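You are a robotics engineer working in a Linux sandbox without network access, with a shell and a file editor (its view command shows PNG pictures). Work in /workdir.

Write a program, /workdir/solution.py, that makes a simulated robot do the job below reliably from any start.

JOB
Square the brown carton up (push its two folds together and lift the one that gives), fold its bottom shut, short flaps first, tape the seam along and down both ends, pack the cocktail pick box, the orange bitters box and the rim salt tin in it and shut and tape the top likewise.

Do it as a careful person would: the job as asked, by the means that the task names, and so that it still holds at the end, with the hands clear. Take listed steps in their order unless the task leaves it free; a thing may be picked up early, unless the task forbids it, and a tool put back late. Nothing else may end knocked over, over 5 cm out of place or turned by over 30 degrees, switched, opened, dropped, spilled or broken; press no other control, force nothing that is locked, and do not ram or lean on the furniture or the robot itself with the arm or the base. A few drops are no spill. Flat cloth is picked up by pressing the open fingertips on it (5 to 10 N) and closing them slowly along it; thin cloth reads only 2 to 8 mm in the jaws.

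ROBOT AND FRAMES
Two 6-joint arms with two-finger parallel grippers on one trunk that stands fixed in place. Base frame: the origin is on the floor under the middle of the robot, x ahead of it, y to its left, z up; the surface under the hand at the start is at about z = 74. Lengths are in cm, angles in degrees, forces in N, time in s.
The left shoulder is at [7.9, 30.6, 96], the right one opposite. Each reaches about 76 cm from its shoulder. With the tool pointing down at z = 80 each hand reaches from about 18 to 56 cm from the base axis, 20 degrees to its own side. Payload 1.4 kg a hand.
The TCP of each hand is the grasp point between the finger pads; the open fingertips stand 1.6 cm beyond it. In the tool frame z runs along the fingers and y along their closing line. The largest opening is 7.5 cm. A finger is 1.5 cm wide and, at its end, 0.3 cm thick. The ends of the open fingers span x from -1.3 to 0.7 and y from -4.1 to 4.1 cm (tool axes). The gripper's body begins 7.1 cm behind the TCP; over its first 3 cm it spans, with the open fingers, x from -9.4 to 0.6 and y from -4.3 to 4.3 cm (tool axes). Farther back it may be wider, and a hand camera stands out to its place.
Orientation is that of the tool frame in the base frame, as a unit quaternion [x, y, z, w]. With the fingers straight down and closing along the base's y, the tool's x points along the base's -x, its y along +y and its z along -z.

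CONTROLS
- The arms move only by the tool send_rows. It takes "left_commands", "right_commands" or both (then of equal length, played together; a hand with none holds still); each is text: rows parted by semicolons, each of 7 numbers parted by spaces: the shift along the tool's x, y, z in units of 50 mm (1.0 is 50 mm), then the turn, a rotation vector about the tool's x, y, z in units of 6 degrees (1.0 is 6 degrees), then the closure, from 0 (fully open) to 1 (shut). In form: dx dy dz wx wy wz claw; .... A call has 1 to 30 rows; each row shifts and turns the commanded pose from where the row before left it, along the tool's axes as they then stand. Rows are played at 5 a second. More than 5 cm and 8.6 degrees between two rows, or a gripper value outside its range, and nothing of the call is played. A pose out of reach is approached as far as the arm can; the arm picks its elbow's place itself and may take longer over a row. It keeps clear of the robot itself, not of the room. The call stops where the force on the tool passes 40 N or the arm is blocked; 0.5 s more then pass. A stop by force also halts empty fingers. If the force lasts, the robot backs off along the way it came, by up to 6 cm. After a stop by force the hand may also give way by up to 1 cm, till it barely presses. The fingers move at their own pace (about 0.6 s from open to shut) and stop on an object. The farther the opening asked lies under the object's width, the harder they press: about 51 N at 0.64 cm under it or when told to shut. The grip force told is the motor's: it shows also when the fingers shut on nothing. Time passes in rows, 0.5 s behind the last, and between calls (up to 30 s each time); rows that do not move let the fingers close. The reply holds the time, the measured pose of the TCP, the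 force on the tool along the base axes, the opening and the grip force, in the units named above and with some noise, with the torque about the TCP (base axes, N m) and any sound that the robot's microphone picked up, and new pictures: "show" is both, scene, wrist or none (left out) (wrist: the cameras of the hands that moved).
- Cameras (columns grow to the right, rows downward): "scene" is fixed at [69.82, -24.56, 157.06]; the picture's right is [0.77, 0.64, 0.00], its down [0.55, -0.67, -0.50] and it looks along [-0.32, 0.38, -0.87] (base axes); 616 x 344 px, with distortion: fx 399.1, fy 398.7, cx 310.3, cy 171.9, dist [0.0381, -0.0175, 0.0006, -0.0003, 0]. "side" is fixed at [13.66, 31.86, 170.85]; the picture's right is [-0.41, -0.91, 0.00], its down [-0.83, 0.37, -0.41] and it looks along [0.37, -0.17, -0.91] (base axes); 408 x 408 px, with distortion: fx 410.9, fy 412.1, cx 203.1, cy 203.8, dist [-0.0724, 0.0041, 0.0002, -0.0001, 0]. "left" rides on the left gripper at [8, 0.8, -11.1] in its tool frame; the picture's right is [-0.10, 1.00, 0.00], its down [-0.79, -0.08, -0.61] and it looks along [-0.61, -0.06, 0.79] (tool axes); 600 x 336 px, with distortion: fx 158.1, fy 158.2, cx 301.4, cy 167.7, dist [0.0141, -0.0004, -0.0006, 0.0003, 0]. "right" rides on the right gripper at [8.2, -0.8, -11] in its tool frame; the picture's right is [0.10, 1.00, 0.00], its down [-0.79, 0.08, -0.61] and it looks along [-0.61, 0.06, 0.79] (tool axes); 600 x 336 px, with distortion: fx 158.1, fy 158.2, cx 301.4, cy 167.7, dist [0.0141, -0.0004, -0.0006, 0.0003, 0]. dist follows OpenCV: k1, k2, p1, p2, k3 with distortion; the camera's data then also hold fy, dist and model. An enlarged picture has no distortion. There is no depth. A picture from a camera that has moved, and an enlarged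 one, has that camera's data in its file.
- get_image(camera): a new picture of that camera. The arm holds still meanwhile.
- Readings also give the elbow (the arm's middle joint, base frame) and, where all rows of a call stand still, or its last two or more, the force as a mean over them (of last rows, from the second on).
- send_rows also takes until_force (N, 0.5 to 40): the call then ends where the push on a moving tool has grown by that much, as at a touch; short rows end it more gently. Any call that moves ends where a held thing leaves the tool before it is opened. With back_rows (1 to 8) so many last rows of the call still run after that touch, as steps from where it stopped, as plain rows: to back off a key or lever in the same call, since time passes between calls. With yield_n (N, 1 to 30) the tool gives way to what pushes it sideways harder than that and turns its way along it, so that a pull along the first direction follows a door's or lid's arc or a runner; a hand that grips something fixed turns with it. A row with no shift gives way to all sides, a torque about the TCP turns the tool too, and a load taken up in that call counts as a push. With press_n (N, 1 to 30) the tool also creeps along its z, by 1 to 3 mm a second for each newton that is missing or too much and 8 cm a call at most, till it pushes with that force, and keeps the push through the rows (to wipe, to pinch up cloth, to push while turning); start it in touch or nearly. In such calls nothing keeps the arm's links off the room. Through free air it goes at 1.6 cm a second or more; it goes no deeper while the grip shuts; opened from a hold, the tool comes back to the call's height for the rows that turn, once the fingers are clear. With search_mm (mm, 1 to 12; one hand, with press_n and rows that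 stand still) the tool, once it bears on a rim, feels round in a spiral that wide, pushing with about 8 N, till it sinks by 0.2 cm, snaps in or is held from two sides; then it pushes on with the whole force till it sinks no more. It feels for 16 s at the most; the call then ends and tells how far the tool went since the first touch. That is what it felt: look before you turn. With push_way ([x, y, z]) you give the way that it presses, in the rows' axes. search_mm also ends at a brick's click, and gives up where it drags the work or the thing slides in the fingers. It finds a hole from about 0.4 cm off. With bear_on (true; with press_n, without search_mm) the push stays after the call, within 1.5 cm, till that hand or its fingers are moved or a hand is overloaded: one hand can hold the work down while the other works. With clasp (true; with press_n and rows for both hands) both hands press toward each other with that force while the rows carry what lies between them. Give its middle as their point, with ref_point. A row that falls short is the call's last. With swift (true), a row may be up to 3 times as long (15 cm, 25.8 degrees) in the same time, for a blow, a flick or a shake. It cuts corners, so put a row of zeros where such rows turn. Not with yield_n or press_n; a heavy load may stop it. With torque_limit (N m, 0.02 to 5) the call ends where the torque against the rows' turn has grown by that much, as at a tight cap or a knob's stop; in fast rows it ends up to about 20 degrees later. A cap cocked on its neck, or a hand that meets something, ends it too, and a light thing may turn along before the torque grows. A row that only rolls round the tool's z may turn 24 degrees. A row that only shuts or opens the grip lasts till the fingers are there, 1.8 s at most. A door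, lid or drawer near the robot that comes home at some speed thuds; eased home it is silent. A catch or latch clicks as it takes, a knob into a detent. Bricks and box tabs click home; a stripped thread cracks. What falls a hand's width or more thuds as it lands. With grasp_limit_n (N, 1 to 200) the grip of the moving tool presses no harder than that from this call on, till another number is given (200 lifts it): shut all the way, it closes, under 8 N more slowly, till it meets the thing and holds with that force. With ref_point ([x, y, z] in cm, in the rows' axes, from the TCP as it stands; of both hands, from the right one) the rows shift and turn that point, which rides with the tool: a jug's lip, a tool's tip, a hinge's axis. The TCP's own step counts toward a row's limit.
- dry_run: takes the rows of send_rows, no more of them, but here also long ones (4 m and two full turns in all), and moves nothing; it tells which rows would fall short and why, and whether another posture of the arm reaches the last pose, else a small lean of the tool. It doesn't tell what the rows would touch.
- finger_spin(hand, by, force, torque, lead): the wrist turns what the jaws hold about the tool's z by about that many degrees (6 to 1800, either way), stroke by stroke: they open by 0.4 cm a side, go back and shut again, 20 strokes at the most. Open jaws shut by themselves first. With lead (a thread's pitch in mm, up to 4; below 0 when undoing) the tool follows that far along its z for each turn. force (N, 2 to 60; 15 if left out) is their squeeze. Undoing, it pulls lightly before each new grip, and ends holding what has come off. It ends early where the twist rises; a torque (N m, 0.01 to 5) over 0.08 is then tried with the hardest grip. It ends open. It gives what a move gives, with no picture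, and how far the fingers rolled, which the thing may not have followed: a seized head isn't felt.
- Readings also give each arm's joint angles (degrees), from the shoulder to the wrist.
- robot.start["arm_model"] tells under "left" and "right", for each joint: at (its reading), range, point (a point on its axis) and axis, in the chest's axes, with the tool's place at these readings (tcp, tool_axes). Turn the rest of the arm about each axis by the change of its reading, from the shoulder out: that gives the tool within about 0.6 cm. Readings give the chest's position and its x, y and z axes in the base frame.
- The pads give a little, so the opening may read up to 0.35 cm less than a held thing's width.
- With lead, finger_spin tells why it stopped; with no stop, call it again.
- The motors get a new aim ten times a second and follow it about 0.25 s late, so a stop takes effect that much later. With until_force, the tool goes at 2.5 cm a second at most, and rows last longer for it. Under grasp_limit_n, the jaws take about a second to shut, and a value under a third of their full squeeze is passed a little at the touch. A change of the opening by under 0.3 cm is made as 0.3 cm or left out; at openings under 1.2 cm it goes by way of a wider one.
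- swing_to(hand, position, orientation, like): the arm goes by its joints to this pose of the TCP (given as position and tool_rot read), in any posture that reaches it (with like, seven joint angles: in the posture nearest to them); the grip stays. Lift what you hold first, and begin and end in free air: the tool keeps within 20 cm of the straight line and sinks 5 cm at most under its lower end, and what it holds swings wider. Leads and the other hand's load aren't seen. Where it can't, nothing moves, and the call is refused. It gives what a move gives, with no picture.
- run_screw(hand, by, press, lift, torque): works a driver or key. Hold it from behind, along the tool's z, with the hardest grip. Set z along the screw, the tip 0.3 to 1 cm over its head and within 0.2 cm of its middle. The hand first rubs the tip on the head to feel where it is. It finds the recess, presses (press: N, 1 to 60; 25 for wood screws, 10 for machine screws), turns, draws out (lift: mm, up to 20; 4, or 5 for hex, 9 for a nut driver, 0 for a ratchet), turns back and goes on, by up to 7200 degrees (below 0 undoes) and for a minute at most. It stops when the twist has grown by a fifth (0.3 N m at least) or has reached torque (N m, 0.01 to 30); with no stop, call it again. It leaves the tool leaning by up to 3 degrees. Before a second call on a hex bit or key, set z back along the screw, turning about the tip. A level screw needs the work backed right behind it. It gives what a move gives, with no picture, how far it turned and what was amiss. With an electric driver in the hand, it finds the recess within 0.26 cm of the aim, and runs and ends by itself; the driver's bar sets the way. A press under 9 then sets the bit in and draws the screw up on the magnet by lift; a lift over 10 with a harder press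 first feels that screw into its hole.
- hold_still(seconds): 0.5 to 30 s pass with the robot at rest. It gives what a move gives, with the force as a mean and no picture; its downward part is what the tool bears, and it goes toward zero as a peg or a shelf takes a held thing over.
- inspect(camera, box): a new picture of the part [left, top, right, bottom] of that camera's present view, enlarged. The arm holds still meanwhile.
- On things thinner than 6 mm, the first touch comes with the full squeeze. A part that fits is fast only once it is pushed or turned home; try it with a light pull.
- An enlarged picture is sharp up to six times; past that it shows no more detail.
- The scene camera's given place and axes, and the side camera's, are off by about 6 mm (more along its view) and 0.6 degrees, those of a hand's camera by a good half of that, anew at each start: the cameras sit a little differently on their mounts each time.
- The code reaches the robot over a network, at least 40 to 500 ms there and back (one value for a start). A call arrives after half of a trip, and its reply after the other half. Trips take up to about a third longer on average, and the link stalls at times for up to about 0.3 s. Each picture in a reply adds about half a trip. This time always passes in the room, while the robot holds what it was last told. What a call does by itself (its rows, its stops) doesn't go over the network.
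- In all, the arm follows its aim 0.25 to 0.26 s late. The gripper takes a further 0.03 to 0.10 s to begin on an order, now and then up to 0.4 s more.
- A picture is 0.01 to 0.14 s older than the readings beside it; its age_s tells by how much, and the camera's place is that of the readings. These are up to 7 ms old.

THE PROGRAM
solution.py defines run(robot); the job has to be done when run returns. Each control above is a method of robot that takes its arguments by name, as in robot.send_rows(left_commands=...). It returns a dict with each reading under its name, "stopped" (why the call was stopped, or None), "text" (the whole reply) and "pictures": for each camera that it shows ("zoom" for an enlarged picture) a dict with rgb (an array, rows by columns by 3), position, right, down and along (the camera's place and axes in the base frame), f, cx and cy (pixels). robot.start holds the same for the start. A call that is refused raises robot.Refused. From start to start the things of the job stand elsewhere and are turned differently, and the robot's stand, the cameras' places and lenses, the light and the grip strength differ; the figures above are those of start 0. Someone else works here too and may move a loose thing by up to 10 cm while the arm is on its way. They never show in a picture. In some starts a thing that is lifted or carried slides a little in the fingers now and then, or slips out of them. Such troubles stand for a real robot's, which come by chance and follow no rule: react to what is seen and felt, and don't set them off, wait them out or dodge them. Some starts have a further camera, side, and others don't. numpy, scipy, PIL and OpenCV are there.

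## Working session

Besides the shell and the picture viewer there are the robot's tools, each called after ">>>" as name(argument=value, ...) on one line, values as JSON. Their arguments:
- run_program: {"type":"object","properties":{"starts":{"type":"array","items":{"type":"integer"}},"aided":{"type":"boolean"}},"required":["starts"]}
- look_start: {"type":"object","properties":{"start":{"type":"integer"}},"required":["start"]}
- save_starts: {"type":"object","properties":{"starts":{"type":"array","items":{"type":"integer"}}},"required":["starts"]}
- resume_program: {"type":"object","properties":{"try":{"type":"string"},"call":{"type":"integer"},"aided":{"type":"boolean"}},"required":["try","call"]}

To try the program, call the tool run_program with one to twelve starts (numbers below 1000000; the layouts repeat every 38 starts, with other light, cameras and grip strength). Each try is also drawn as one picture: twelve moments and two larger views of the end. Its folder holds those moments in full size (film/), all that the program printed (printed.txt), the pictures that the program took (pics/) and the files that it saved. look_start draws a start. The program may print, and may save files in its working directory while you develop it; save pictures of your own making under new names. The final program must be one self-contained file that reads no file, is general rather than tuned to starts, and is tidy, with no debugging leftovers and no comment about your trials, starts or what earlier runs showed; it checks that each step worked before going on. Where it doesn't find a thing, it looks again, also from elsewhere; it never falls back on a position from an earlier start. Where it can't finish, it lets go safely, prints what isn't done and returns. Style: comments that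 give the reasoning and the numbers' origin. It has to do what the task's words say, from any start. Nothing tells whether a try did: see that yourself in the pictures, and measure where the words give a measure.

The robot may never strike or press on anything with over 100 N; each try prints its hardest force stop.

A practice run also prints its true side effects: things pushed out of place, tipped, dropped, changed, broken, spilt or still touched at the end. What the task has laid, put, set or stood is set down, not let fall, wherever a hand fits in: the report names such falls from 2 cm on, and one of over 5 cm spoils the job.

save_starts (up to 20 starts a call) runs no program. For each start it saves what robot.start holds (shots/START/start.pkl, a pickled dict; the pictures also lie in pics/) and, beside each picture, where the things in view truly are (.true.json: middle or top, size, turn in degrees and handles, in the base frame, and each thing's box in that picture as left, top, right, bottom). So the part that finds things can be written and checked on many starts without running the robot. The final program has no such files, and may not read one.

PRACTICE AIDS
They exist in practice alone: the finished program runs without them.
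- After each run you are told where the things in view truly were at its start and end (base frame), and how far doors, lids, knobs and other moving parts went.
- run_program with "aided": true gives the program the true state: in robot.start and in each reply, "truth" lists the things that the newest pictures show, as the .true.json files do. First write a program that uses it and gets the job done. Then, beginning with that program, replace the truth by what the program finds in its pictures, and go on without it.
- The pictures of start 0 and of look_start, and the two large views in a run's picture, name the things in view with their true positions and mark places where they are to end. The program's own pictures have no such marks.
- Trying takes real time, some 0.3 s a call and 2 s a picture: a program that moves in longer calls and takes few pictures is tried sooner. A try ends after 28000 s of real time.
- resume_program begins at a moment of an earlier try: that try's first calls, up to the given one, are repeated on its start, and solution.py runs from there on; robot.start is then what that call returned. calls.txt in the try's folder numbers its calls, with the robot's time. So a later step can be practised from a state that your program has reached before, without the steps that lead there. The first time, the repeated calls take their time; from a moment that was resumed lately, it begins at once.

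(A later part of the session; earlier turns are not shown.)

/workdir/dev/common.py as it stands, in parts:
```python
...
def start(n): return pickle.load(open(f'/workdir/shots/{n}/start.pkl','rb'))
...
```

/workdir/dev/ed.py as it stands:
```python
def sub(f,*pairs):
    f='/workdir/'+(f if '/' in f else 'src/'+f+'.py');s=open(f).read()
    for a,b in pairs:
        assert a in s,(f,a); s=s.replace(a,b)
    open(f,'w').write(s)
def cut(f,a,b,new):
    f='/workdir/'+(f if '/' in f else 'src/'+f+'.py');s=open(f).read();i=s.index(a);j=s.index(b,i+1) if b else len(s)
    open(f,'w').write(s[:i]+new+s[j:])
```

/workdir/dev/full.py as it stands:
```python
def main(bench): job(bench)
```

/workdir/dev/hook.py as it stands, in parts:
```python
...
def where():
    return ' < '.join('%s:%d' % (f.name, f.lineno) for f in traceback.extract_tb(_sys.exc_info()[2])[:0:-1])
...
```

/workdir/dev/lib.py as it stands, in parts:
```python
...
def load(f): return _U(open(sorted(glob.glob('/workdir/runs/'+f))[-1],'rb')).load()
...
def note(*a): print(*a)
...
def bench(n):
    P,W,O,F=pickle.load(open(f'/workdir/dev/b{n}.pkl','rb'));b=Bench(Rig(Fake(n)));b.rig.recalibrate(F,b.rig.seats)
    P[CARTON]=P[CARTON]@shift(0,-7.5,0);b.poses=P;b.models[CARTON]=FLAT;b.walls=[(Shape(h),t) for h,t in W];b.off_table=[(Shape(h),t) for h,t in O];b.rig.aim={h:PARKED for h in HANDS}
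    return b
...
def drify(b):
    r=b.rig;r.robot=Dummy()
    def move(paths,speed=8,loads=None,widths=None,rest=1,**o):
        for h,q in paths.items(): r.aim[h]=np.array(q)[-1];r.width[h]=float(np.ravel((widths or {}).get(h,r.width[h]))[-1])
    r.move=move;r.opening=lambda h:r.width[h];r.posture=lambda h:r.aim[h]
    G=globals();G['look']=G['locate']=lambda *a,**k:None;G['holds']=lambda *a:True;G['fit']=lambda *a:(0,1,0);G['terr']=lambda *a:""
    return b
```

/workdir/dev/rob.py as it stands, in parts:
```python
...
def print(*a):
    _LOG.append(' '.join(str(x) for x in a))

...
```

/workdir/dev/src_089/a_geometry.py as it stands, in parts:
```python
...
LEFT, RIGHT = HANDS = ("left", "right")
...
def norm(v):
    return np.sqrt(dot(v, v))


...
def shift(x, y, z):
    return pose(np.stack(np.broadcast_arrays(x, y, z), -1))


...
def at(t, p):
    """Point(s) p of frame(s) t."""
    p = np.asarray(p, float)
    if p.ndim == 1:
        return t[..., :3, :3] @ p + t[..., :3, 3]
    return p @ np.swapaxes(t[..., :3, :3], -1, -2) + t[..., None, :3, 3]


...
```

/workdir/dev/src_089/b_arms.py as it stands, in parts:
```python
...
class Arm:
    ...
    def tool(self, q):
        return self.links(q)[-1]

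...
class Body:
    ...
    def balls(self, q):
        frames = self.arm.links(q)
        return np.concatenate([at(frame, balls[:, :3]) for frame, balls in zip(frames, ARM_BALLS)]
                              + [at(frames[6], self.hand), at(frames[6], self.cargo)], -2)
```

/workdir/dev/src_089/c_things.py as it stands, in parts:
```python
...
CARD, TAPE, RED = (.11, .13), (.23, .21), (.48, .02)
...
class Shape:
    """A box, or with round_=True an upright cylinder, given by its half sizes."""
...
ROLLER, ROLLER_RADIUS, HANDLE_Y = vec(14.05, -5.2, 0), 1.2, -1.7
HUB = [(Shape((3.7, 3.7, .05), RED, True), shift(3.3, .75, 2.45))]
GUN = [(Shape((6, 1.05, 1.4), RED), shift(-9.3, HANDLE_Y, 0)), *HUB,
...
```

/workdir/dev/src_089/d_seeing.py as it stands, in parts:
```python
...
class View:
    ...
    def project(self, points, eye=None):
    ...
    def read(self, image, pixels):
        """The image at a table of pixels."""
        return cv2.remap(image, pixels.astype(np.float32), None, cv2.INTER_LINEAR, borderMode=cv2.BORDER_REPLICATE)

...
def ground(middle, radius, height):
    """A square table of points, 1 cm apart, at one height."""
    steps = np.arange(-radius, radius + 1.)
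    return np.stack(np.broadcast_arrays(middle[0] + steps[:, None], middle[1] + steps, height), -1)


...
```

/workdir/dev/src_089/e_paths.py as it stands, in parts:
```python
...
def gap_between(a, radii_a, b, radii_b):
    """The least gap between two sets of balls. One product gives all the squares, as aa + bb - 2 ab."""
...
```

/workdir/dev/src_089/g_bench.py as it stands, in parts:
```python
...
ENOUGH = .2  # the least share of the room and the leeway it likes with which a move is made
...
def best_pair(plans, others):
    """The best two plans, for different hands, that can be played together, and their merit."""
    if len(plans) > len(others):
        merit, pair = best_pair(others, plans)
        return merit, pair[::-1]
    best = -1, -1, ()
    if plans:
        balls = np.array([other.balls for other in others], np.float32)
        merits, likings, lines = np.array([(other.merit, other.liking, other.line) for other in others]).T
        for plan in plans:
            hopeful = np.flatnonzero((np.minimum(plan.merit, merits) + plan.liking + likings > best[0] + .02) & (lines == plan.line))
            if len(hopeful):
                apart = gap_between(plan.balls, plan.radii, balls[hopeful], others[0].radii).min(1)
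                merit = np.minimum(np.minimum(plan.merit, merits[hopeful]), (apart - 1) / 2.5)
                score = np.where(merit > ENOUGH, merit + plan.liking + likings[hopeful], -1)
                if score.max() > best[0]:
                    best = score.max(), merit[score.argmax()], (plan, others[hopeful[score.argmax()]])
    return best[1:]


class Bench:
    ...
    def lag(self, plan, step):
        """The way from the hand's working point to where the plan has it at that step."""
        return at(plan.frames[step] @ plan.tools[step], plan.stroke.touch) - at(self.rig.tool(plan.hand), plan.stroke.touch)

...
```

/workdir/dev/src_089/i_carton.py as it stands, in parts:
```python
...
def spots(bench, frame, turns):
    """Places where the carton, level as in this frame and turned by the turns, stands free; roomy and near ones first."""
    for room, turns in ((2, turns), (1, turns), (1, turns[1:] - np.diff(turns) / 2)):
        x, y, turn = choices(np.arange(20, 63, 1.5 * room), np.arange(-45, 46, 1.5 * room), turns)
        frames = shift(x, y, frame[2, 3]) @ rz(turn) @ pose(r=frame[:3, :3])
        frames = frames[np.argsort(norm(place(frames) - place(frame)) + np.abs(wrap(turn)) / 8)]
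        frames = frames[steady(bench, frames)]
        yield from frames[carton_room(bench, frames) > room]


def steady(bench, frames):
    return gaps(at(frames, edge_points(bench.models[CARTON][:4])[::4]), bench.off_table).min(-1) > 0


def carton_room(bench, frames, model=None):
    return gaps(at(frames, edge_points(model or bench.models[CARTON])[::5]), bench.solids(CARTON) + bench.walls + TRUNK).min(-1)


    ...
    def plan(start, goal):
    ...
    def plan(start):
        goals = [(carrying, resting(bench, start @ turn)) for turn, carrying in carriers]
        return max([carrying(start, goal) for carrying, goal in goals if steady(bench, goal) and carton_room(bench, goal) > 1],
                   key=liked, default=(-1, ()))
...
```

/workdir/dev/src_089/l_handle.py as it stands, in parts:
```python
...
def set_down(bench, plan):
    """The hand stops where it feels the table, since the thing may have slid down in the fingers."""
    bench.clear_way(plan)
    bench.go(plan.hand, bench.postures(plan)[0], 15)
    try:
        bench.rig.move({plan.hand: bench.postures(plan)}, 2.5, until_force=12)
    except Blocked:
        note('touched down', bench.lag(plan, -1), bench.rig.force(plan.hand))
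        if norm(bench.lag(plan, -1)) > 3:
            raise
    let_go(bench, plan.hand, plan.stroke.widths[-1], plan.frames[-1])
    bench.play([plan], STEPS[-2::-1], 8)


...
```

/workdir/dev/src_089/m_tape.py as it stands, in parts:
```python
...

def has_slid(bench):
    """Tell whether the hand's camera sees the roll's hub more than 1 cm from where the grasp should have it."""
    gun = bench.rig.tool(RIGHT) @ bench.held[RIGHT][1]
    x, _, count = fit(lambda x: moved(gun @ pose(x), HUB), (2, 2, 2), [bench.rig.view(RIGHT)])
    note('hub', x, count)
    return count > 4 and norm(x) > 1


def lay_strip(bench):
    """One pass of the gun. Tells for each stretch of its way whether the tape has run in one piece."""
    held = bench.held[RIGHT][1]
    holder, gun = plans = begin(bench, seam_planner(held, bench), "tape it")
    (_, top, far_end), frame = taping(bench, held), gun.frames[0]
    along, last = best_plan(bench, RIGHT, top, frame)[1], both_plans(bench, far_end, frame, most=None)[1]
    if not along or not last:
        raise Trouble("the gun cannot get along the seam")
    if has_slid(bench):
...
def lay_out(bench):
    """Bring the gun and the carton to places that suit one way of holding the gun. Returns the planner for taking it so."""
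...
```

```bash
cd /workdir/dev; cat > e_tmp.py <<'E'
from ed import *
sub('i_carton',("""        frames = frames[steady(bench, frames)]
        yield from frames[carton_room(bench, frames) > room]
""","""        for some in np.array_split(frames, len(frames) // 1000):
            some = some[steady(bench, some)]
            yield from some[carton_room(bench, some) > room]
"""))
cut('m_tape','def has_slid','def lay_strip','''def has_slid(bench):
    """Tell whether the gun has slid away from the hand's camera. By 1.5 cm, the roll's red hub would look under 6.5 cm wide."""
    view, hub = bench.rig.view(RIGHT), bench.rig.tool(RIGHT) @ bench.held[RIGHT][1] @ HUB
    redness = view.read(view.chroma, view.project(at(hub, ground((0, 0), 27, 0)[:28] / 5))) @ (1, -1)
    note('hub', (redness > .28).sum(1).max() / 5)
    return (redness > .28).sum(1).max() / 5 < 6.5


''')
sub('c_things',("HUB = [(Shape((3.7, 3.7, .05), RED, True), shift(3.3, .75, 2.45))]","HUB = shift(3.3, .75, 2.45)"),("*HUB,","(Shape((3.7, 3.7, .05), RED, True), HUB),"))
sub('l_handle',("if norm(bench.lag(plan, -1)) > 3:","if norm(bench.lag(plan, -1)) > 4:"))
E
python3 e_tmp.py; ./B full.py; cat > t79.py <<'E'
from lib import *
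import lib,resource,threading,traceback
b=drify(load(sys.argv[1]));lib.ease=lambda *a:0;t0=time.time();main=threading.get_ident()
def watch():
    top=150
    while 1:
        time.sleep(.01);r=resource.getrusage(0).ru_maxrss//1024
        if r>top+30: top=r;print('RSS',r,[f.name for f in traceback.extract_stack(sys._current_frames()[main])][-5:])
threading.Thread(target=watch,daemon=True).start()
lay_out(b);print(round(time.time()-t0),'s RSS',resource.getrusage(0).ru_maxrss//1024)
E
timeout 500 python3 t79.py '089_start178/cp_at250*' 2>&1 | grep RSS | cut -c1-200 &
timeout 500 python3 t79.py '089_start183/cp_s3*' 2>&1 | grep RSS | cut -c1-200; wait
```

```text
RSS 185 ['plan', 'both_plans', 'plans', 'own_gap', 'part']
RSS 220 ['plan', 'both_plans', 'best_pair', 'best_pair', 'gap_between']
RSS 266 ['plan', 'both_plans', 'best_pair', 'best_pair', 'gap_between']
RSS 310 ['plan', 'both_plans', 'best_pair', 'best_pair', 'gap_between']
RSS 358 ['plan', 'both_plans', 'best_pair', 'best_pair', 'gap_between']
16 s RSS 384
RSS 185 ['plan', 'both_plans', 'plans', 'own_gap', 'gap_between']
RSS 269 ['plan', 'both_plans', 'best_pair', 'best_pair', 'gap_between']
RSS 315 ['plan', 'both_plans', 'best_pair', 'best_pair', 'gap_between']
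RSS 359 ['plan', 'both_plans', 'best_pair', 'best_pair', 'gap_between']
229 s RSS 366
```

```bash
cd /workdir; sed -n 75,124p src/b_arms.py; grep -n "def gap_between" -B2 -A12 src/*.py | head -40
```

```text
            torque = torque + dot(axes, np.cross(lever, force[..., None, :])) / 100 * (np.arange(6) <= link)
        return torque

    def misreading(self, q):
        """True angles less read ones, for an empty hand."""
        weights = [(link, point, weight * EZ) for link, point, weight in WEIGHTS]
        return self.zeros - self.flex * self.torques(q, weights)


def beads(a, b, count):
    return list(np.linspace(a, b, count))


# The arm as balls (x, y, z, radius) in the frames of its links, measured from pictures.
ARM_BALLS = [np.array(balls) for balls in (
    [(0, 0, -7, 3.8), (1, 0, -1, 4.8)],
    beads((0, 0, 6, 3.4), (0, 0, 21, 3.4), 5) + [(0, 0, 26.4, 4.8)],
    [(-4.5, 0, 3, 4.6)] + beads((-6, 0, 8, 3.3), (-6, 0, 20, 3.3), 4) + [(-6, 0, 24.5, 4.5)],
    [(-3.5, 0, 3.5, 3.6), (-6.8, 0, 7.4, 3.7)])]
# In the tool's frame: the wrist, the gripper's body with its camera, and one finger from its
# tip to its heel, with y counted from its inner face.
WRIST = [(-4.4, 0, -16.6, 3.6), (-4.4, 0, -12.6, 3.6)]
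PALM = ([(x, y, -8.4, 1.9) for x in (-7.8, -4.4, -1) for y in (-2.9, 0, 2.9)]
        + beads((1.5, 0, -11.5, 1), (5.5, 0, -11.5, 1), 3) + [(8.6, 0, -11.8, 1.5)])
FINGER = np.array([(0, .15, 1.2, .45), (-.3, .3, .2, .6), (-.3, .5, -1.2, .85), (-1.7, .5, -1, .8),
                   (-.5, .9, -3, 1.1), (-3.4, 1, -2.6, 1.2), (-.9, 1.4, -5.3, 1.5),
                   (-4.4, 1.4, -4.6, 1.6), (-6.4, 1.2, -3.9, 1.3), (-8.4, 1.2, -4.5, 1.3)])
PARTS = ARM_BALLS + [WRIST, PALM, FINGER, FINGER * (1, -1, 1, 1)]
PART_OF = np.repeat(range(len(PARTS)), [len(part) for part in PARTS])
RADII, HAND = np.concatenate(PARTS)[:, 3], np.concatenate(PARTS[4:])
NOTHING = np.zeros((0, 4))


def hand_balls(width):
    side = (1. * (PART_OF == 6) - (PART_OF == 7))[PART_OF >= 4]
    return HAND[:, :3] + np.multiply.outer(width, side)[..., None] / 2 * EY


class Body:
    """An arm with its jaws at some width and, as balls in the tool's frame, what it carries."""

    def __init__(self, arm, width=0., cargo=NOTHING):
        self.arm, self.hand, self.cargo = arm, hand_balls(width), cargo[:, :3]
        self.radii = np.concatenate([RADII, cargo[:, 3]])
        self.part = np.concatenate([PART_OF, np.full(len(cargo), 8)])

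    def balls(self, q):
        frames = self.arm.links(q)
        return np.concatenate([at(frame, balls[:, :3]) for frame, balls in zip(frames, ARM_BALLS)]
                              + [at(frames[6], self.hand), at(frames[6], self.cargo)], -2)
src/e_paths.py-7-
src/e_paths.py-8-
src/e_paths.py:9:def gap_between(a, radii_a, b, radii_b):
src/e_paths.py-10-    """The least gap between two sets of balls. One product gives all the squares, as aa + bb - 2 ab."""
src/e_paths.py-11-    def padded(p):
src/e_paths.py-12-        return np.concatenate([p, dot(p, p)[..., None], np.ones_like(p[..., :1])], -1, dtype=np.float32)
src/e_paths.py-13-
src/e_paths.py-14-    apart = padded(a) @ np.swapaxes(padded(b)[..., [0, 1, 2, 4, 3]] * np.float32([-2, -2, -2, 1, 1]), -1, -2).copy()
src/e_paths.py-15-    np.sqrt(np.abs(apart, out=apart), out=apart)
src/e_paths.py-16-    apart -= np.float32(radii_a[:, None] + radii_b)
src/e_paths.py-17-    return apart.min((-1, -2))
src/e_paths.py-18-
src/e_paths.py-19-
src/e_paths.py-20-def own_gap(body, balls):
src/e_paths.py-21-    """The room between an arm's far end and the trunk, the other shoulder, its own upper arm and its forearm."""
```

```bash
cd /workdir/dev; cat > e_tmp.py <<'E'
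from ed import *
sub('g_bench',("""            hopeful = np.flatnonzero((np.minimum(plan.merit, merits) + plan.liking + likings > best[0] + .02) & (lines == plan.line))
            if len(hopeful):
                apart = gap_between(plan.balls, plan.radii, balls[hopeful], others[0].radii).min(1)
                merit = np.minimum(np.minimum(plan.merit, merits[hopeful]), (apart - 1) / 2.5)
                score = np.where(merit > ENOUGH, merit + plan.liking + likings[hopeful], -1)
                if score.max() > best[0]:
                    best = score.max(), merit[score.argmax()], (plan, others[hopeful[score.argmax()]])
""","""            merit, liking = np.minimum(plan.merit, merits) * (lines == plan.line), plan.liking + likings
            needed = np.maximum(ENOUGH, best[0] + .02 - liking)
            for step, mine in enumerate(plan.balls):
                if (hopeful := merit > needed).any():
                    apart = gap_between(mine, plan.radii, balls[hopeful, step], others[0].radii)
                    merit[hopeful] = np.minimum(merit[hopeful], (apart - 1) / 2.5)
            score = np.where(merit > needed, merit + liking, -1)
            if score.max() > best[0]:
                best = score.max(), merit[score.argmax()], (plan, others[score.argmax()])
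"""))
E
python3 e_tmp.py; ./B full.py
timeout 500 python3 t79.py '089_start178/cp_at250*' 2>&1 | grep -E "RSS|position" | cut -c1-200 &
timeout 500 python3 t79.py '089_start183/cp_s3*' 2>&1 | grep -E "RSS|position" | cut -c1-200; wait
```

```text
RSS 186 ['plan', 'both_plans', 'plans', 'own_gap', 'part']
position -1 0.8154538756370544 (array([41.,  9.]), 163, 93)
15 s RSS 208
RSS 187 ['plan', 'both_plans', 'plans', 'own_gap', 'gap_between']
position -1 0.6928369402885437 (array([41.7, -4.7]), 131, 80)
position -1 0.6928369402885437 (array([41.7, -4.7]), 131, 80)
184 s RSS 215
```

>>> run_program(starts=[216,217,218,219,220,221,222,223,224,226,227,193], aided=true)

```text
start 216: the program ran to its end; ended at 1842 s after 764 calls; force stops 0; side effects: none; picture: runs/090_start216/film.png
truly, at the start (base frame, cm): brown carton middle [29.8, 12.3, 74.2], turned -90.0 degrees; cocktail pick box middle [27.4, 47.6, 76.0], turned 37.0 degrees; brown carton inside top [25.3, 12.3, 81.8], turned -90.0 degrees; orange bitters box middle [22.0, 54.8, 76.9], turned 37.0 degrees; rim salt tin middle [33.0, 40.2, 76.8], turned 37.0 degrees; brown carton back wall middle [29.8, -2.7, 75.1], turned to 178.0 degrees (shut 90.0, open 0.0); brown carton back bottom flap middle [20.9, -2.7, 75.1], turned to 0.0 degrees (shut 90.0, open 0.0); brown carton right wall middle [29.8, -5.7, 74.4], turned to 2.0 degrees (shut 90.0, open 0.0); brown carton right bottom flap middle [21.3, -5.7, 74.4], turned to -0.0 degrees (shut 90.0, open 0.0); brown carton front bottom flap middle [20.9, 12.3, 74.2], turned to 0.0 degrees (shut 90.0, open 0.0); brown carton back top flap middle [38.7, -2.7, 75.1], turned to 0.0 degrees (shut 90.0, open 0.0); brown carton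 left wall middle [29.8, 15.3, 74.8], turned to 2.0 degrees (shut 90.0, open 0.0); brown carton left bottom flap middle [21.3, 15.3, 74.8], turned to 0.0 degrees (shut 90.0, open 0.0); brown carton right top flap middle [38.3, -5.7, 74.4], turned to -0.0 degrees (shut 90.0, open 0.0); brown carton front top flap middle [38.7, 12.3, 74.2], turned to 0.0 degrees (shut 90.0, open 0.0); brown carton left top flap middle [38.3, 15.3, 74.8], turned to 0.0 degrees (shut 90.0, open 0.0)
truly, at the end (base frame, cm): brown carton middle [50.5, 10.4, 79.2], turned -43.0 degrees; brown carton left top flap middle [40.6, 9.4, 83.9], turned to 90.0 degrees (shut 90.0, open 0.0); brown carton left wall middle [37.7, 11.9, 79.2], turned to 87.5 degrees (shut 90.0, open 0.0); brown carton back top flap middle [43.1, 1.6, 84.3], turned to 90.2 degrees (shut 90.0, open 0.0); brown carton front top flap middle [47.9, 7.6, 84.3], turned to 90.3 degrees (shut 90.0, open 0.0); red tape gun middle [32.5, -29.3, 77.8], turned -2.0 degrees; brown carton back wall middle [40.4, -1.2, 79.2], turned to 92.5 degrees (shut 90.0, open 0.0); brown carton left bottom flap middle [40.6, 9.4, 74.5], turned to 89.7 degrees (shut 90.0, open 0.0); tape gun board middle [32.8, -29.2, 74.4], turned -90.0 degrees; brown carton right top flap middle [50.4, -0.2, 83.8], turned to 91.2 degrees (shut 90.0, open 0.0); brown carton right wall middle [53.2, -2.7, 79.2], turned to 87.5 degrees (shut 90.0, open 0.0); gift board middle [27.7, 47.2, 74.4], turned 37.0 degrees
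truly, parts that move: brown carton back wall turns from 90 (shut) to 0 (open) degrees: 178 at the start, 45 to 178 on the way, 92.5 at the end; brown carton back bottom flap turns from 90 (shut) to 0 (open) degrees: 0 at the start, -2.5 to 90.4 on the way, 90 at the end; brown carton right wall turns from 90 (shut) to 0 (open) degrees: 2 at the start, 2 to 135 on the way, 87.5 at the end; brown carton right bottom flap turns from 90 (shut) to 0 (open) degrees: -0 at the start, -0 to 155.2 on the way, 89.7 at the end; brown carton front bottom flap turns from 90 (shut) to 0 (open) degrees: 0 at the start, 0 to 90.5 on the way, 90 at the end; brown carton back top flap turns from 90 (shut) to 0 (open) degrees: 0 at the start, -1.3 to 90.3 on the way, 90.2 at the end; brown carton left wall turns from 90 (shut) to 0 (open) degrees: 2 at the start, 2 to 135 on the way, 87.5 at the end; brown carton left bottom flap turns from 90 (shut) to 0 (open) degrees: 0 at the start, 0 to 154.6 on the way, 89.7 at the end

start 217: the program ran to its end; ended at 1420 s after 685 calls; force stops 0; side effects: tape gun is still touched; picture: runs/090_start217/film.png
truly, at the start (base frame, cm): cocktail pick box middle [48.3, 40.5, 76.0], turned -20.0 degrees; brown carton inside top [46.3, 10.6, 81.8], turned -122.0 degrees; orange bitters box middle [51.3, 49.0, 76.9], turned -20.0 degrees; rim salt tin middle [45.1, 31.8, 76.8], turned -20.0 degrees; brown carton back bottom flap middle [34.5, 0.3, 75.1], turned to 0.0 degrees (shut 90.0, open 0.0); brown carton right bottom flap middle [33.2, -2.5, 74.4], turned to -0.0 degrees (shut 90.0, open 0.0); brown carton back wall middle [42.0, -4.5, 75.1], turned to 178.0 degrees (shut 90.0, open 0.0); brown carton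 right wall middle [40.4, -7.0, 74.4], turned to 2.0 degrees (shut 90.0, open 0.0); brown carton front bottom flap middle [42.6, 12.9, 74.2], turned to 0.0 degrees (shut 90.0, open 0.0); brown carton left bottom flap middle [44.5, 15.3, 74.8], turned to 0.0 degrees (shut 90.0, open 0.0); brown carton back top flap middle [49.5, -9.2, 75.1], turned to 0.0 degrees (shut 90.0, open 0.0); brown carton right top flap middle [47.6, -11.6, 74.4], turned to -0.0 degrees (shut 90.0, open 0.0); brown carton left wall middle [51.7, 10.7, 74.8], turned to 2.0 degrees (shut 90.0, open 0.0); brown carton front top flap middle [57.5, 3.4, 74.2], turned to 0.0 degrees (shut 90.0, open 0.0); brown carton left top flap middle [58.8, 6.1, 74.8], turned to 0.0 degrees (shut 90.0, open 0.0); gift board middle [48.1, 40.1, 74.4], turned -20.0 degrees
truly, at the end (base frame, cm): brown carton middle [50.2, 11.6, 79.2], turned -39.0 degrees; red tape gun middle [28.8, -13.1, 98.4], turned -138.0 degrees; brown carton back top flap middle [43.5, 2.2, 84.3], turned to 90.3 degrees (shut 90.0, open 0.0); brown carton back wall middle [41.1, -0.7, 79.2], turned to 92.6 degrees (shut 90.0, open 0.0); brown carton left top flap middle [40.4, 9.9, 83.9], turned to 90.0 degrees (shut 90.0, open 0.0); brown carton right top flap middle [50.9, 1.0, 83.9], turned to 90.0 degrees (shut 90.0, open 0.0); brown carton left wall middle [37.3, 12.1, 79.2], turned to 87.4 degrees (shut 90.0, open 0.0); brown carton front top flap middle [47.8, 8.7, 84.3], turned to 90.3 degrees (shut 90.0, open 0.0); brown carton right wall middle [53.9, -1.3, 79.2], turned to 87.4 degrees (shut 90.0, open 0.0); tape gun board middle [46.8, -28.2, 74.4], turned -88.0 degrees; gift board middle [48.1, 40.1, 74.4], turned -20.0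 degrees
truly, parts that move: brown carton back bottom flap turns from 90 (shut) to 0 (open) degrees: 0 at the start, 0 to 90.4 on the way, 90 at the end; brown carton right bottom flap turns from 90 (shut) to 0 (open) degrees: -0 at the start, -0 to 155.3 on the way, 89.7 at the end; brown carton back wall turns from 90 (shut) to 0 (open) degrees: 178 at the start, 45 to 178 on the way, 92.6 at the end; brown carton right wall turns from 90 (shut) to 0 (open) degrees: 2 at the start, 2 to 135 on the way, 87.4 at the end; brown carton front bottom flap turns from 90 (shut) to 0 (open) degrees: 0 at the start, 0 to 90.4 on the way, 90 at the end; brown carton left bottom flap turns from 90 (shut) to 0 (open) degrees: 0 at the start, 0 to 153 on the way, 89.7 at the end; brown carton back top flap turns from 90 (shut) to 0 (open) degrees: 0 at the start, -4.4 to 90.3 on the way, 90.3 at the end; brown carton right top flap turns from 90 (shut) to 0 (open) degrees: -0 at the start, -0 to 148.9 on the way, 90 at the end

start 218: the program ran to its end; ended at 1776 s after 856 calls; force stops 0; side effects: none; picture: runs/090_start218/film.png
truly, at the start (base frame, cm): cocktail pick box middle [59.5, -10.3, 76.0], turned 17.0 degrees; brown carton inside top [36.2, -23.5, 81.8], turned -144.0 degrees; orange bitters box middle [56.8, -1.7, 76.9], turned 17.0 degrees; rim salt tin middle [62.2, -19.2, 76.8], turned 17.0 degrees; brown carton back wall middle [26.6, -35.9, 75.1], turned to 178.0 degrees (shut 90.0, open 0.0); brown carton right wall middle [24.1, -37.6, 74.4], turned to 2.0 degrees (shut 90.0, open 0.0); brown carton back bottom flap middle [21.4, -28.6, 75.1], turned to 0.0 degrees (shut 90.0, open 0.0); brown carton back top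 flap middle [31.8, -43.1, 75.1], turned to 0.0 degrees (shut 90.0, open 0.0); brown carton right bottom flap middle [19.2, -30.7, 74.4], turned to -0.0 degrees (shut 90.0, open 0.0); brown carton right top flap middle [29.1, -44.5, 74.4], turned to -0.0 degrees (shut 90.0, open 0.0); brown carton left bottom flap middle [36.3, -18.5, 74.8], turned to 0.0 degrees (shut 90.0, open 0.0); brown carton left wall middle [41.2, -25.4, 74.8], turned to 2.0 degrees (shut 90.0, open 0.0); brown carton front bottom flap middle [33.6, -19.9, 74.2], turned to 0.0 degrees (shut 90.0, open 0.0); brown carton front top flap middle [44.0, -34.4, 74.2], turned to 0.0 degrees (shut 90.0, open 0.0); brown carton left top flap middle [46.2, -32.3, 74.8], turned to 0.0 degrees (shut 90.0, open 0.0); red tape gun middle [18.5, -56.7, 77.8], turned -37.0 degrees
truly, at the end (base frame, cm): brown carton middle [35.0, -23.4, 79.2], turned 109.0 degrees; brown carton front top flap middle [38.6, -22.1, 84.3], turned to 90.3 degrees (shut 90.0, open 0.0); brown carton right top flap middle [40.0, -14.5, 83.9], turned to 90.0 degrees (shut 90.0, open 0.0); brown carton left top flap middle [44.7, -27.4, 83.9], turned to 90.0 degrees (shut 90.0, open 0.0); brown carton back top flap middle [46.0, -19.8, 84.3], turned to 90.3 degrees (shut 90.0, open 0.0); brown carton right wall middle [38.8, -10.9, 79.2], turned to 90.9 degrees (shut 90.0, open 0.0); brown carton left wall middle [45.8, -31.0, 79.2], turned to 90.9 degrees (shut 90.0, open 0.0); brown carton back wall middle [49.6, -18.6, 79.2], turned to 89.1 degrees (shut 90.0, open 0.0); red tape gun middle [18.6, -56.8, 77.8], turned -37.0 degrees; gift board middle [59.8, -10.7, 74.4], turned 17.0 degrees
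truly, parts that move: brown carton back wall turns from 90 (shut) to 0 (open) degrees: 178 at the start, 45 to 178 on the way, 89.1 at the end; brown carton right wall turns from 90 (shut) to 0 (open) degrees: 2 at the start, 2 to 135 on the way, 90.9 at the end; brown carton back bottom flap turns from 90 (shut) to 0 (open) degrees: 0 at the start, -32.1 to 90.4 on the way, 90 at the end; brown carton back top flap turns from 90 (shut) to 0 (open) degrees: 0 at the start, -0.1 to 90.3 on the way, 90.3 at the end; brown carton right bottom flap turns from 90 (shut) to 0 (open) degrees: -0 at the start, -0 to 154.5 on the way, 89.7 at the end; brown carton right top flap turns from 90 (shut) to 0 (open) degrees: -0 at the start, -0.5 to 120.3 on the way, 90 at the end; brown carton left bottom flap turns from 90 (shut) to 0 (open) degrees: 0 at the start, 0 to 154.6 on the way, 89.7 at the end; brown carton left wall turns from 90 (shut) to 0 (open) degrees: 2 at the start, 2 to 135 on the way, 90.9 at the end

start 219: the program ran to its end; ended at 1424 s after 666 calls; force stops 0; side effects: tape gun is still touched; picture: runs/090_start219/film.png
truly, at the start (base frame, cm): brown carton middle [31.3, 6.4, 74.2], turned -94.0 degrees; cocktail pick box middle [49.5, 35.2, 76.0], turned -144.0 degrees; brown carton inside top [26.9, 6.7, 81.8], turned -94.0 degrees; orange bitters box middle [54.8, 27.9, 76.9], turned -144.0 degrees; rim salt tin middle [44.1, 42.7, 76.8], turned -144.0 degrees; brown carton back wall middle [30.2, -8.5, 75.1], turned to 178.0 degrees (shut 90.0, open 0.0); brown carton back bottom flap middle [21.3, -7.9, 75.1], turned to 0.0 degrees (shut 90.0, open 0.0); brown carton left wall middle [31.5, 9.4, 74.8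], turned to 2.0 degrees (shut 90.0, open 0.0); brown carton front bottom flap middle [22.5, 7.1, 74.2], turned to 0.0 degrees (shut 90.0, open 0.0); brown carton left bottom flap middle [23.1, 10.0, 74.8], turned to 0.0 degrees (shut 90.0, open 0.0); brown carton back top flap middle [39.1, -9.2, 75.1], turned to 0.0 degrees (shut 90.0, open 0.0); brown carton front top flap middle [40.2, 5.7, 74.2], turned to 0.0 degrees (shut 90.0, open 0.0); brown carton left top flap middle [40.0, 8.8, 74.8], turned to 0.0 degrees (shut 90.0, open 0.0); gift board middle [49.2, 35.6, 74.4], turned -144.0 degrees; red tape gun middle [39.1, -35.5, 77.8], turned 16.0 degrees; tape gun board middle [39.6, -35.7, 74.4], turned -74.0 degrees
truly, at the end (base frame, cm): brown carton middle [49.5, -2.1, 79.2], turned -87.0 degrees; red tape gun middle [29.5, -15.7, 99.1], turned -143.0 degrees; brown carton back top flap middle [38.0, -3.3, 84.3], turned to 90.3 degrees (shut 90.0, open 0.0); brown carton right top flap middle [42.0, -9.7, 83.9], turned to 90.0 degrees (shut 90.0, open 0.0); brown carton back wall middle [34.1, -3.5, 79.2], turned to 92.6 degrees (shut 90.0, open 0.0); brown carton front top flap middle [45.6, -2.3, 84.3], turned to 90.3 degrees (shut 90.0, open 0.0); brown carton right wall middle [42.3, -13.5, 79.2], turned to 87.4 degrees (shut 90.0, open 0.0); brown carton left top flap middle [41.6, 4.1, 83.9], turned to 90.0 degrees (shut 90.0, open 0.0); brown carton left wall middle [41.2, 7.9, 79.2], turned to 87.4 degrees (shut 90.0, open 0.0); tape gun board middle [39.6, -35.7, 74.4], turned -74.0 degrees
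truly, parts that move: brown carton back wall turns from 90 (shut) to 0 (open) degrees: 178 at the start, 45 to 178 on the way, 92.6 at the end; brown carton back bottom flap turns from 90 (shut) to 0 (open) degrees: 0 at the start, 0 to 90.4 on the way, 90 at the end; brown carton left wall turns from 90 (shut) to 0 (open) degrees: 2 at the start, 2 to 135 on the way, 87.4 at the end; brown carton front bottom flap turns from 90 (shut) to 0 (open) degrees: 0 at the start, 0 to 90.4 on the way, 90 at the end; brown carton left bottom flap turns from 90 (shut) to 0 (open) degrees: 0 at the start, 0 to 152.4 on the way, 89.7 at the end; brown carton back top flap turns from 90 (shut) to 0 (open) degrees: 0 at the start, 0 to 90.3 on the way, 90.3 at the end; brown carton front top flap turns from 90 (shut) to 0 (open) degrees: 0 at the start, -0.3 to 90.6 on the way, 90.3 at the end; brown carton left top flap turns from 90 (shut) to 0 (open) degrees: 0 at the start, 0 to 119.9 on the way, 90 at the end

start 220: the program did not end by itself; ended at 1391 s after 726 calls; force stops 0; side effects: gun board was pushed out of place; carton back top is still touched; carton front top is still touched; tape gun is still touched; picture: runs/090_start220/film.png
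truly, at the start (base frame, cm): brown carton middle [44.8, 9.6, 74.2], turned -93.0 degrees; cocktail pick box middle [51.8, 38.7, 76.0], turned -137.0 degrees; brown carton inside top [40.4, 9.8, 81.8], turned -93.0 degrees; orange bitters box middle [57.9, 32.2, 76.9], turned -137.0 degrees; rim salt tin middle [45.4, 45.5, 76.8], turned -137.0 degrees; brown carton back bottom flap middle [35.2, -5.0, 75.1], turned to 0.0 degrees (shut 90.0, open 0.0); brown carton right bottom flap middle [35.4, -8.0, 74.4], turned to -0.0 degrees (shut 90.0, open 0.0); brown carton front bottom flap middle [35.9, 10.0, 74.2], turned to 0.0 degrees (shut 90.0, open 0.0); brown carton left bottom flap middle [36.5, 13.0, 74.8], turned to 0.0 degrees (shut 90.0, open 0.0); brown carton back wall middle [44.1, -5.4, 75.1], turned to 178.0 degrees (shut 90.0, open 0.0); gift board middle [51.4, 39.1, 74.4], turned -137.0 degrees; brown carton right wall middle [43.9, -8.4, 74.4], turned to 2.0 degrees (shut 90.0, open 0.0); brown carton left wall middle [45.0, 12.6, 74.8], turned to 2.0 degrees (shut 90.0, open 0.0); brown carton back top flap middle [52.9, -5.8, 75.1], turned to 0.0 degrees (shut 90.0, open 0.0); brown carton right top flap middle [52.4, -8.8, 74.4], turned to -0.0 degrees (shut 90.0, open 0.0); brown carton front top flap middle [53.7, 9.1, 74.2], turned to 0.0 degrees (shut 90.0, open 0.0)
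truly, at the end (base frame, cm): brown carton middle [42.0, 1.1, 79.2], turned 163.0 degrees; brown carton inside top [44.3, 8.4, 74.8], turned 163.0 degrees; orange bitters box middle [41.9, 7.1, 76.7], turned -18.0 degrees; brown carton front top flap middle [43.2, 4.7, 84.3], turned to 90.3 degrees (shut 90.0, open 0.0); brown carton back top flap middle [45.6, 12.1, 84.3], turned to 90.3 degrees (shut 90.0, open 0.0); brown carton right top flap middle [37.8, 10.4, 83.9], turned to 90.0 degrees (shut 90.0, open 0.0); red tape gun middle [59.4, 4.8, 98.0], turned 157.0 degrees; brown carton left top flap middle [50.9, 6.4, 83.9], turned to 90.2 degrees (shut 90.0, open 0.0); brown carton back wall middle [46.7, 15.7, 79.2], turned to 89.6 degrees (shut 90.0, open 0.0); brown carton back bottom flap middle [45.6, 12.1, 74.2], turned to 90.0 degrees (shut 90.0, open 0.0); brown carton right bottom flap middle [37.8, 10.4, 74.5], turned to 89.7 degrees (shut 90.0, open 0.0); brown carton left wall middle [54.6, 5.2, 79.2], turned to 90.4 degrees (shut 90.0, open 0.0); gift board middle [51.4, 39.1, 74.4], turned -137.0 degrees; carton leaflet middle [86.0, -0.7, 87.3], turned -71.0 degrees
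truly, parts that move: brown carton back bottom flap turns from 90 (shut) to 0 (open) degrees: 0 at the start, 0 to 90.4 on the way, 90 at the end; brown carton right bottom flap turns from 90 (shut) to 0 (open) degrees: -0 at the start, -0 to 151.8 on the way, 89.7 at the end; brown carton front bottom flap turns from 90 (shut) to 0 (open) degrees: 0 at the start, 0 to 90.5 on the way, 90 at the end; brown carton left bottom flap turns from 90 (shut) to 0 (open) degrees: 0 at the start, 0 to 151.4 on the way, 89.7 at the end; brown carton back wall turns from 90 (shut) to 0 (open) degrees: 178 at the start, 45 to 178 on the way, 89.6 at the end; brown carton right wall turns from 90 (shut) to 0 (open) degrees: 2 at the start, 2 to 135 on the way, 90.4 at the end; brown carton left wall turns from 90 (shut) to 0 (open) degrees: 2 at the start, 2 to 135 on the way, 90.4 at the end; brown carton back top flap turns from 90 (shut) to 0 (open) degrees: 0 at the start, 0 to 90.3 on the way, 90.3 at the end

start 221: the program ran to its end; ended at 1391 s after 649 calls; force stops 0; side effects: none; picture: runs/090_start221/film.png
truly, at the start (base frame, cm): brown carton middle [34.4, 3.1, 74.2], turned -83.0 degrees; cocktail pick box middle [32.9, 32.6, 76.0], turned 20.0 degrees; brown carton inside top [29.9, 2.6, 81.8], turned -83.0 degrees; orange bitters box middle [29.8, 41.1, 76.9], turned 20.0 degrees; rim salt tin middle [36.1, 23.9, 76.8], turned 20.0 degrees; brown carton left bottom flap middle [25.6, 5.1, 74.8], turned to 0.0 degrees (shut 90.0, open 0.0); brown carton front bottom flap middle [25.6, 2.0, 74.2], turned to 0.0 degrees (shut 90.0, open 0.0); brown carton left wall middle [34.0, 6.1, 74.8], turned to 2.0 degrees (shut 90.0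, open 0.0); gift board middle [33.1, 32.2, 74.4], turned 20.0 degrees; brown carton back bottom flap middle [27.4, -12.8, 75.1], turned to 0.0 degrees (shut 90.0, open 0.0); brown carton back wall middle [36.3, -11.7, 75.1], turned to 178.0 degrees (shut 90.0, open 0.0); brown carton left top flap middle [42.4, 7.2, 74.8], turned to 0.0 degrees (shut 90.0, open 0.0); brown carton front top flap middle [43.2, 4.3, 74.2], turned to 0.0 degrees (shut 90.0, open 0.0); brown carton right bottom flap middle [28.2, -15.8, 74.4], turned to -0.0 degrees (shut 90.0, open 0.0); brown carton right wall middle [36.6, -14.7, 74.4], turned to 2.0 degrees (shut 90.0, open 0.0); brown carton back top flap middle [45.1, -10.6, 75.1], turned to 0.0 degrees (shut 90.0, open 0.0)
truly, at the end (base frame, cm): brown carton middle [48.3, 6.0, 79.2], turned -40.0 degrees; brown carton left top flap middle [38.5, 4.4, 83.9], turned to 90.0 degrees (shut 90.0, open 0.0); brown carton left wall middle [35.5, 6.7, 79.2], turned to 87.5 degrees (shut 90.0, open 0.0); brown carton back top flap middle [41.5, -3.3, 84.3], turned to 90.2 degrees (shut 90.0, open 0.0); brown carton back wall middle [39.0, -6.2, 79.2], turned to 92.5 degrees (shut 90.0, open 0.0); brown carton front top flap middle [45.9, 3.1, 84.3], turned to 90.3 degrees (shut 90.0, open 0.0); brown carton right top flap middle [48.9, -4.6, 83.9], turned to 90.1 degrees (shut 90.0, open 0.0); gift board middle [33.1, 32.2, 74.4], turned 20.0 degrees; brown carton right wall middle [51.9, -6.9, 79.2], turned to 87.5 degrees (shut 90.0, open 0.0); red tape gun middle [38.3, -42.1, 77.8], turned 18.0 degrees; tape gun board middle [38.7, -42.3, 74.4], turned -73.0 degrees
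truly, parts that move: brown carton left bottom flap turns from 90 (shut) to 0 (open) degrees: 0 at the start, 0 to 152.4 on the way, 89.7 at the end; brown carton front bottom flap turns from 90 (shut) to 0 (open) degrees: 0 at the start, 0 to 90.4 on the way, 90 at the end; brown carton left wall turns from 90 (shut) to 0 (open) degrees: 2 at the start, 2 to 135 on the way, 87.5 at the end; brown carton back bottom flap turns from 90 (shut) to 0 (open) degrees: 0 at the start, -0.6 to 90.4 on the way, 90 at the end; brown carton back wall turns from 90 (shut) to 0 (open) degrees: 178 at the start, 45 to 178 on the way, 92.5 at the end; brown carton left top flap turns from 90 (shut) to 0 (open) degrees: 0 at the start, 0 to 122.7 on the way, 90 at the end; brown carton front top flap turns from 90 (shut) to 0 (open) degrees: 0 at the start, 0 to 90.4 on the way, 90.3 at the end; brown carton right bottom flap turns from 90 (shut) to 0 (open) degrees: -0 at the start, -0 to 152.9 on the way, 89.7 at the end

start 222: the program ran to its end; ended at 1555 s after 754 calls; force stops 0; side effects: none; picture: runs/090_start222/film.png
truly, at the start (base frame, cm): brown carton middle [36.8, -3.7, 74.2], turned -87.0 degrees; cocktail pick box middle [39.1, 22.5, 76.0], turned -72.0 degrees; brown carton inside top [32.3, -3.9, 81.8], turned -87.0 degrees; orange bitters box middle [47.7, 25.3, 76.9], turned -72.0 degrees; rim salt tin middle [30.3, 19.6, 76.8], turned -72.0 degrees; red tape gun middle [37.0, -38.6, 77.8], turned -3.0 degrees; gift board middle [38.7, 22.3, 74.4], turned -72.0 degrees; tape gun board middle [37.4, -39.0, 74.4], turned -93.0 degrees; brown carton back wall middle [37.5, -18.6, 75.1], turned to 178.0 degrees (shut 90.0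, open 0.0); brown carton back top flap middle [46.4, -18.2, 75.1], turned to 0.0 degrees (shut 90.0, open 0.0); brown carton back bottom flap middle [28.6, -19.0, 75.1], turned to 0.0 degrees (shut 90.0, open 0.0); brown carton left wall middle [36.6, -0.6, 74.8], turned to 2.0 degrees (shut 90.0, open 0.0); brown carton left bottom flap middle [28.2, -1.0, 74.8], turned to 0.0 degrees (shut 90.0, open 0.0); brown carton left top flap middle [45.1, -0.2, 74.8], turned to 0.0 degrees (shut 90.0, open 0.0); brown carton front top flap middle [45.7, -3.2, 74.2], turned to 0.0 degrees (shut 90.0, open 0.0); brown carton front bottom flap middle [27.9, -4.1, 74.2], turned to 0.0 degrees (shut 90.0, open 0.0)
truly, at the end (base frame, cm): brown carton middle [49.2, 3.2, 79.2], turned -44.0 degrees; brown carton left top flap middle [39.2, 2.3, 83.9], turned to 90.0 degrees (shut 90.0, open 0.0); brown carton left wall middle [36.4, 4.8, 79.2], turned to 87.6 degrees (shut 90.0, open 0.0); brown carton front top flap middle [46.5, 0.5, 84.3], turned to 90.3 degrees (shut 90.0, open 0.0); brown carton back top flap middle [41.6, -5.5, 84.3], turned to 90.2 degrees (shut 90.0, open 0.0); brown carton back wall middle [39.0, -8.3, 79.2], turned to 92.4 degrees (shut 90.0, open 0.0); gift board middle [38.7, 22.3, 74.4], turned -72.0 degrees; brown carton right top flap middle [48.9, -7.4, 83.9], turned to 90.0 degrees (shut 90.0, open 0.0); brown carton right wall middle [51.8, -10.0, 79.2], turned to 87.6 degrees (shut 90.0, open 0.0); red tape gun middle [37.1, -38.5, 77.8], turned -3.0 degrees; tape gun board middle [37.4, -38.9, 74.4], turned -93.0 degrees
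truly, parts that move: brown carton back wall turns from 90 (shut) to 0 (open) degrees: 178 at the start, 45 to 178 on the way, 92.4 at the end; brown carton back top flap turns from 90 (shut) to 0 (open) degrees: 0 at the start, -4.1 to 90.3 on the way, 90.2 at the end; brown carton back bottom flap turns from 90 (shut) to 0 (open) degrees: 0 at the start, 0 to 90.4 on the way, 90 at the end; brown carton left wall turns from 90 (shut) to 0 (open) degrees: 2 at the start, 2 to 135 on the way, 87.6 at the end; brown carton left bottom flap turns from 90 (shut) to 0 (open) degrees: 0 at the start, 0 to 153.2 on the way, 89.7 at the end; brown carton left top flap turns from 90 (shut) to 0 (open) degrees: 0 at the start, 0 to 126.2 on the way, 90 at the end; brown carton front top flap turns from 90 (shut) to 0 (open) degrees: 0 at the start, -1.3 to 90.3 on the way, 90.3 at the end; brown carton front bottom flap turns from 90 (shut) to 0 (open) degrees: 0 at the start, -33.7 to 90.4 on the way, 90 at the end

start 223: the program ran to its end; ended at 1336 s after 681 calls; force stops 0; side effects: none; picture: runs/090_start223/film.png
truly, at the start (base frame, cm): brown carton middle [39.8, 17.3, 74.2], turned -90.0 degrees; cocktail pick box middle [46.8, 40.7, 76.0], turned 95.0 degrees; brown carton inside top [35.3, 17.3, 81.8], turned -90.0 degrees; orange bitters box middle [37.9, 40.0, 76.9], turned 95.0 degrees; rim salt tin middle [56.1, 41.5, 76.8], turned 95.0 degrees; brown carton back bottom flap middle [30.9, 2.3, 75.1], turned to 0.0 degrees (shut 90.0, open 0.0); brown carton back wall middle [39.8, 2.3, 75.1], turned to 178.0 degrees (shut 90.0, open 0.0); brown carton right wall middle [39.8, -0.7, 74.4], turned to 2.0 degrees (shut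 90.0, open 0.0); brown carton front bottom flap middle [30.9, 17.3, 74.2], turned to 0.0 degrees (shut 90.0, open 0.0); brown carton left bottom flap middle [31.3, 20.3, 74.8], turned to 0.0 degrees (shut 90.0, open 0.0); brown carton left wall middle [39.8, 20.3, 74.8], turned to 2.0 degrees (shut 90.0, open 0.0); brown carton back top flap middle [48.7, 2.3, 75.1], turned to 0.0 degrees (shut 90.0, open 0.0); brown carton right top flap middle [48.3, -0.7, 74.4], turned to -0.0 degrees (shut 90.0, open 0.0); brown carton front top flap middle [48.7, 17.3, 74.2], turned to 0.0 degrees (shut 90.0, open 0.0); brown carton left top flap middle [48.3, 20.3, 74.8], turned to 0.0 degrees (shut 90.0, open 0.0); red tape gun middle [42.3, -23.9, 77.8], turned 0.0 degrees
truly, at the end (base frame, cm): brown carton middle [46.0, 3.9, 79.2], turned 158.0 degrees; brown carton right top flap middle [42.4, 13.8, 83.9], turned to 90.0 degrees (shut 90.0, open 0.0); brown carton right wall middle [38.8, 15.2, 79.2], turned to 87.6 degrees (shut 90.0, open 0.0); brown carton back top flap middle [49.9, 14.8, 84.3], turned to 90.3 degrees (shut 90.0, open 0.0); brown carton front top flap middle [47.5, 7.4, 84.3], turned to 90.3 degrees (shut 90.0, open 0.0); brown carton back wall middle [51.3, 18.3, 79.2], turned to 92.4 degrees (shut 90.0, open 0.0); red tape gun middle [42.9, -23.6, 77.8], turned 1.0 degrees; brown carton left top flap middle [55.0, 8.4, 83.9], turned to 90.1 degrees (shut 90.0, open 0.0); tape gun board middle [42.8, -24.2, 74.4], turned -90.0 degrees; brown carton front bottom flap middle [47.5, 7.4, 74.2], turned to 90.0 degrees (shut 90.0, open 0.0); gift board middle [47.3, 40.8, 74.4], turned 95.0 degrees; brown carton left wall middle [58.5, 7.0, 79.2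], turned to 87.6 degrees (shut 90.0, open 0.0)
truly, parts that move: brown carton back bottom flap turns from 90 (shut) to 0 (open) degrees: 0 at the start, 0 to 90.4 on the way, 90 at the end; brown carton back wall turns from 90 (shut) to 0 (open) degrees: 178 at the start, 45 to 178 on the way, 92.4 at the end; brown carton right wall turns from 90 (shut) to 0 (open) degrees: 2 at the start, 2 to 135 on the way, 87.6 at the end; brown carton front bottom flap turns from 90 (shut) to 0 (open) degrees: 0 at the start, 0 to 90.4 on the way, 90 at the end; brown carton left bottom flap turns from 90 (shut) to 0 (open) degrees: 0 at the start, 0 to 152.1 on the way, 89.7 at the end; brown carton left wall turns from 90 (shut) to 0 (open) degrees: 2 at the start, 2 to 135 on the way, 87.6 at the end; brown carton back top flap turns from 90 (shut) to 0 (open) degrees: 0 at the start, -0.3 to 90.3 on the way, 90.3 at the end; brown carton right top flap turns from 90 (shut) to 0 (open) degrees: -0 at the start, -0 to 120.8 on the way, 90 at the end

start 224: the program ran to its end; ended at 1703 s after 775 calls; force stops 0; side effects: none; picture: runs/090_start224/film.png
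truly, at the start (base frame, cm): cocktail pick box middle [46.3, 47.6, 76.0], turned -76.0 degrees; brown carton inside top [41.8, 12.3, 81.8], turned -80.0 degrees; orange bitters box middle [55.1, 49.7, 76.9], turned -76.0 degrees; rim salt tin middle [37.3, 45.5, 76.8], turned -76.0 degrees; brown carton back bottom flap middle [40.0, -3.3, 75.1], turned to 0.0 degrees (shut 90.0, open 0.0); brown carton front bottom flap middle [37.4, 11.5, 74.2], turned to 0.0 degrees (shut 90.0, open 0.0); brown carton left bottom flap middle [37.3, 14.5, 74.8], turned to 0.0 degrees (shut 90.0, open 0.0); brown carton right bottom flap middle [40.9, -6.2, 74.4], turned to -0.0 degrees (shut 90.0, open 0.0); brown carton back wall middle [48.7, -1.7, 75.1], turned to 178.0 degrees (shut 90.0, open 0.0); brown carton left wall middle [45.6, 16.0, 74.8], turned to 2.0 degrees (shut 90.0, open 0.0); brown carton right wall middle [49.3, -4.7, 74.4], turned to 2.0 degrees (shut 90.0, open 0.0); gift board middle [45.9, 47.5, 74.4], turned -76.0 degrees; brown carton back top flap middle [57.5, -0.2, 75.1], turned to 0.0 degrees (shut 90.0, open 0.0); brown carton front top flap middle [54.9, 14.6, 74.2], turned to 0.0 degrees (shut 90.0, open 0.0); brown carton left top flap middle [54.0, 17.5, 74.8], turned to 0.0 degrees (shut 90.0, open 0.0); brown carton right top flap middle [57.6, -3.2, 74.4], turned to -0.0 degrees (shut 90.0, open 0.0)
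truly, at the end (base frame, cm): brown carton middle [49.0, 16.7, 79.2], turned -18.0 degrees; brown carton left top flap middle [40.4, 11.6, 83.9], turned to 90.0 degrees (shut 90.0, open 0.0); brown carton left wall middle [36.7, 12.6, 79.2], turned to 87.4 degrees (shut 90.0, open 0.0); brown carton front top flap middle [47.8, 13.1, 84.3], turned to 90.3 degrees (shut 90.0, open 0.0); brown carton back top flap middle [46.0, 5.5, 84.3], turned to 90.2 degrees (shut 90.0, open 0.0); brown carton back wall middle [44.8, 1.9, 79.2], turned to 92.6 degrees (shut 90.0, open 0.0); brown carton right top flap middle [53.4, 7.0, 83.9], turned to 90.2 degrees (shut 90.0, open 0.0); red tape gun middle [48.1, -24.5, 77.8], turned -11.0 degrees; tape gun board middle [48.0, -25.2, 74.4], turned -101.0 degrees; brown carton right wall middle [57.1, 6.0, 79.2], turned to 87.4 degrees (shut 90.0, open 0.0)
truly, parts that move: brown carton back bottom flap turns from 90 (shut) to 0 (open) degrees: 0 at the start, -0.4 to 90.4 on the way, 90 at the end; brown carton front bottom flap turns from 90 (shut) to 0 (open) degrees: 0 at the start, 0 to 90.4 on the way, 89.9 at the end; brown carton left bottom flap turns from 90 (shut) to 0 (open) degrees: 0 at the start, 0 to 151.5 on the way, 89.7 at the end; brown carton right bottom flap turns from 90 (shut) to 0 (open) degrees: -0 at the start, -0 to 153.5 on the way, 89.7 at the end; brown carton back wall turns from 90 (shut) to 0 (open) degrees: 178 at the start, 45 to 178 on the way, 92.6 at the end; brown carton left wall turns from 90 (shut) to 0 (open) degrees: 2 at the start, 2 to 135 on the way, 87.4 at the end; brown carton right wall turns from 90 (shut) to 0 (open) degrees: 2 at the start, 2 to 135 on the way, 87.4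 at the end; brown carton back top flap turns from 90 (shut) to 0 (open) degrees: 0 at the start, -0.9 to 90.3 on the way, 90.2 at the end

start 226: the program ran to its end; ended at 1663 s after 797 calls; force stops 0; side effects: none; picture: runs/090_start226/film.png
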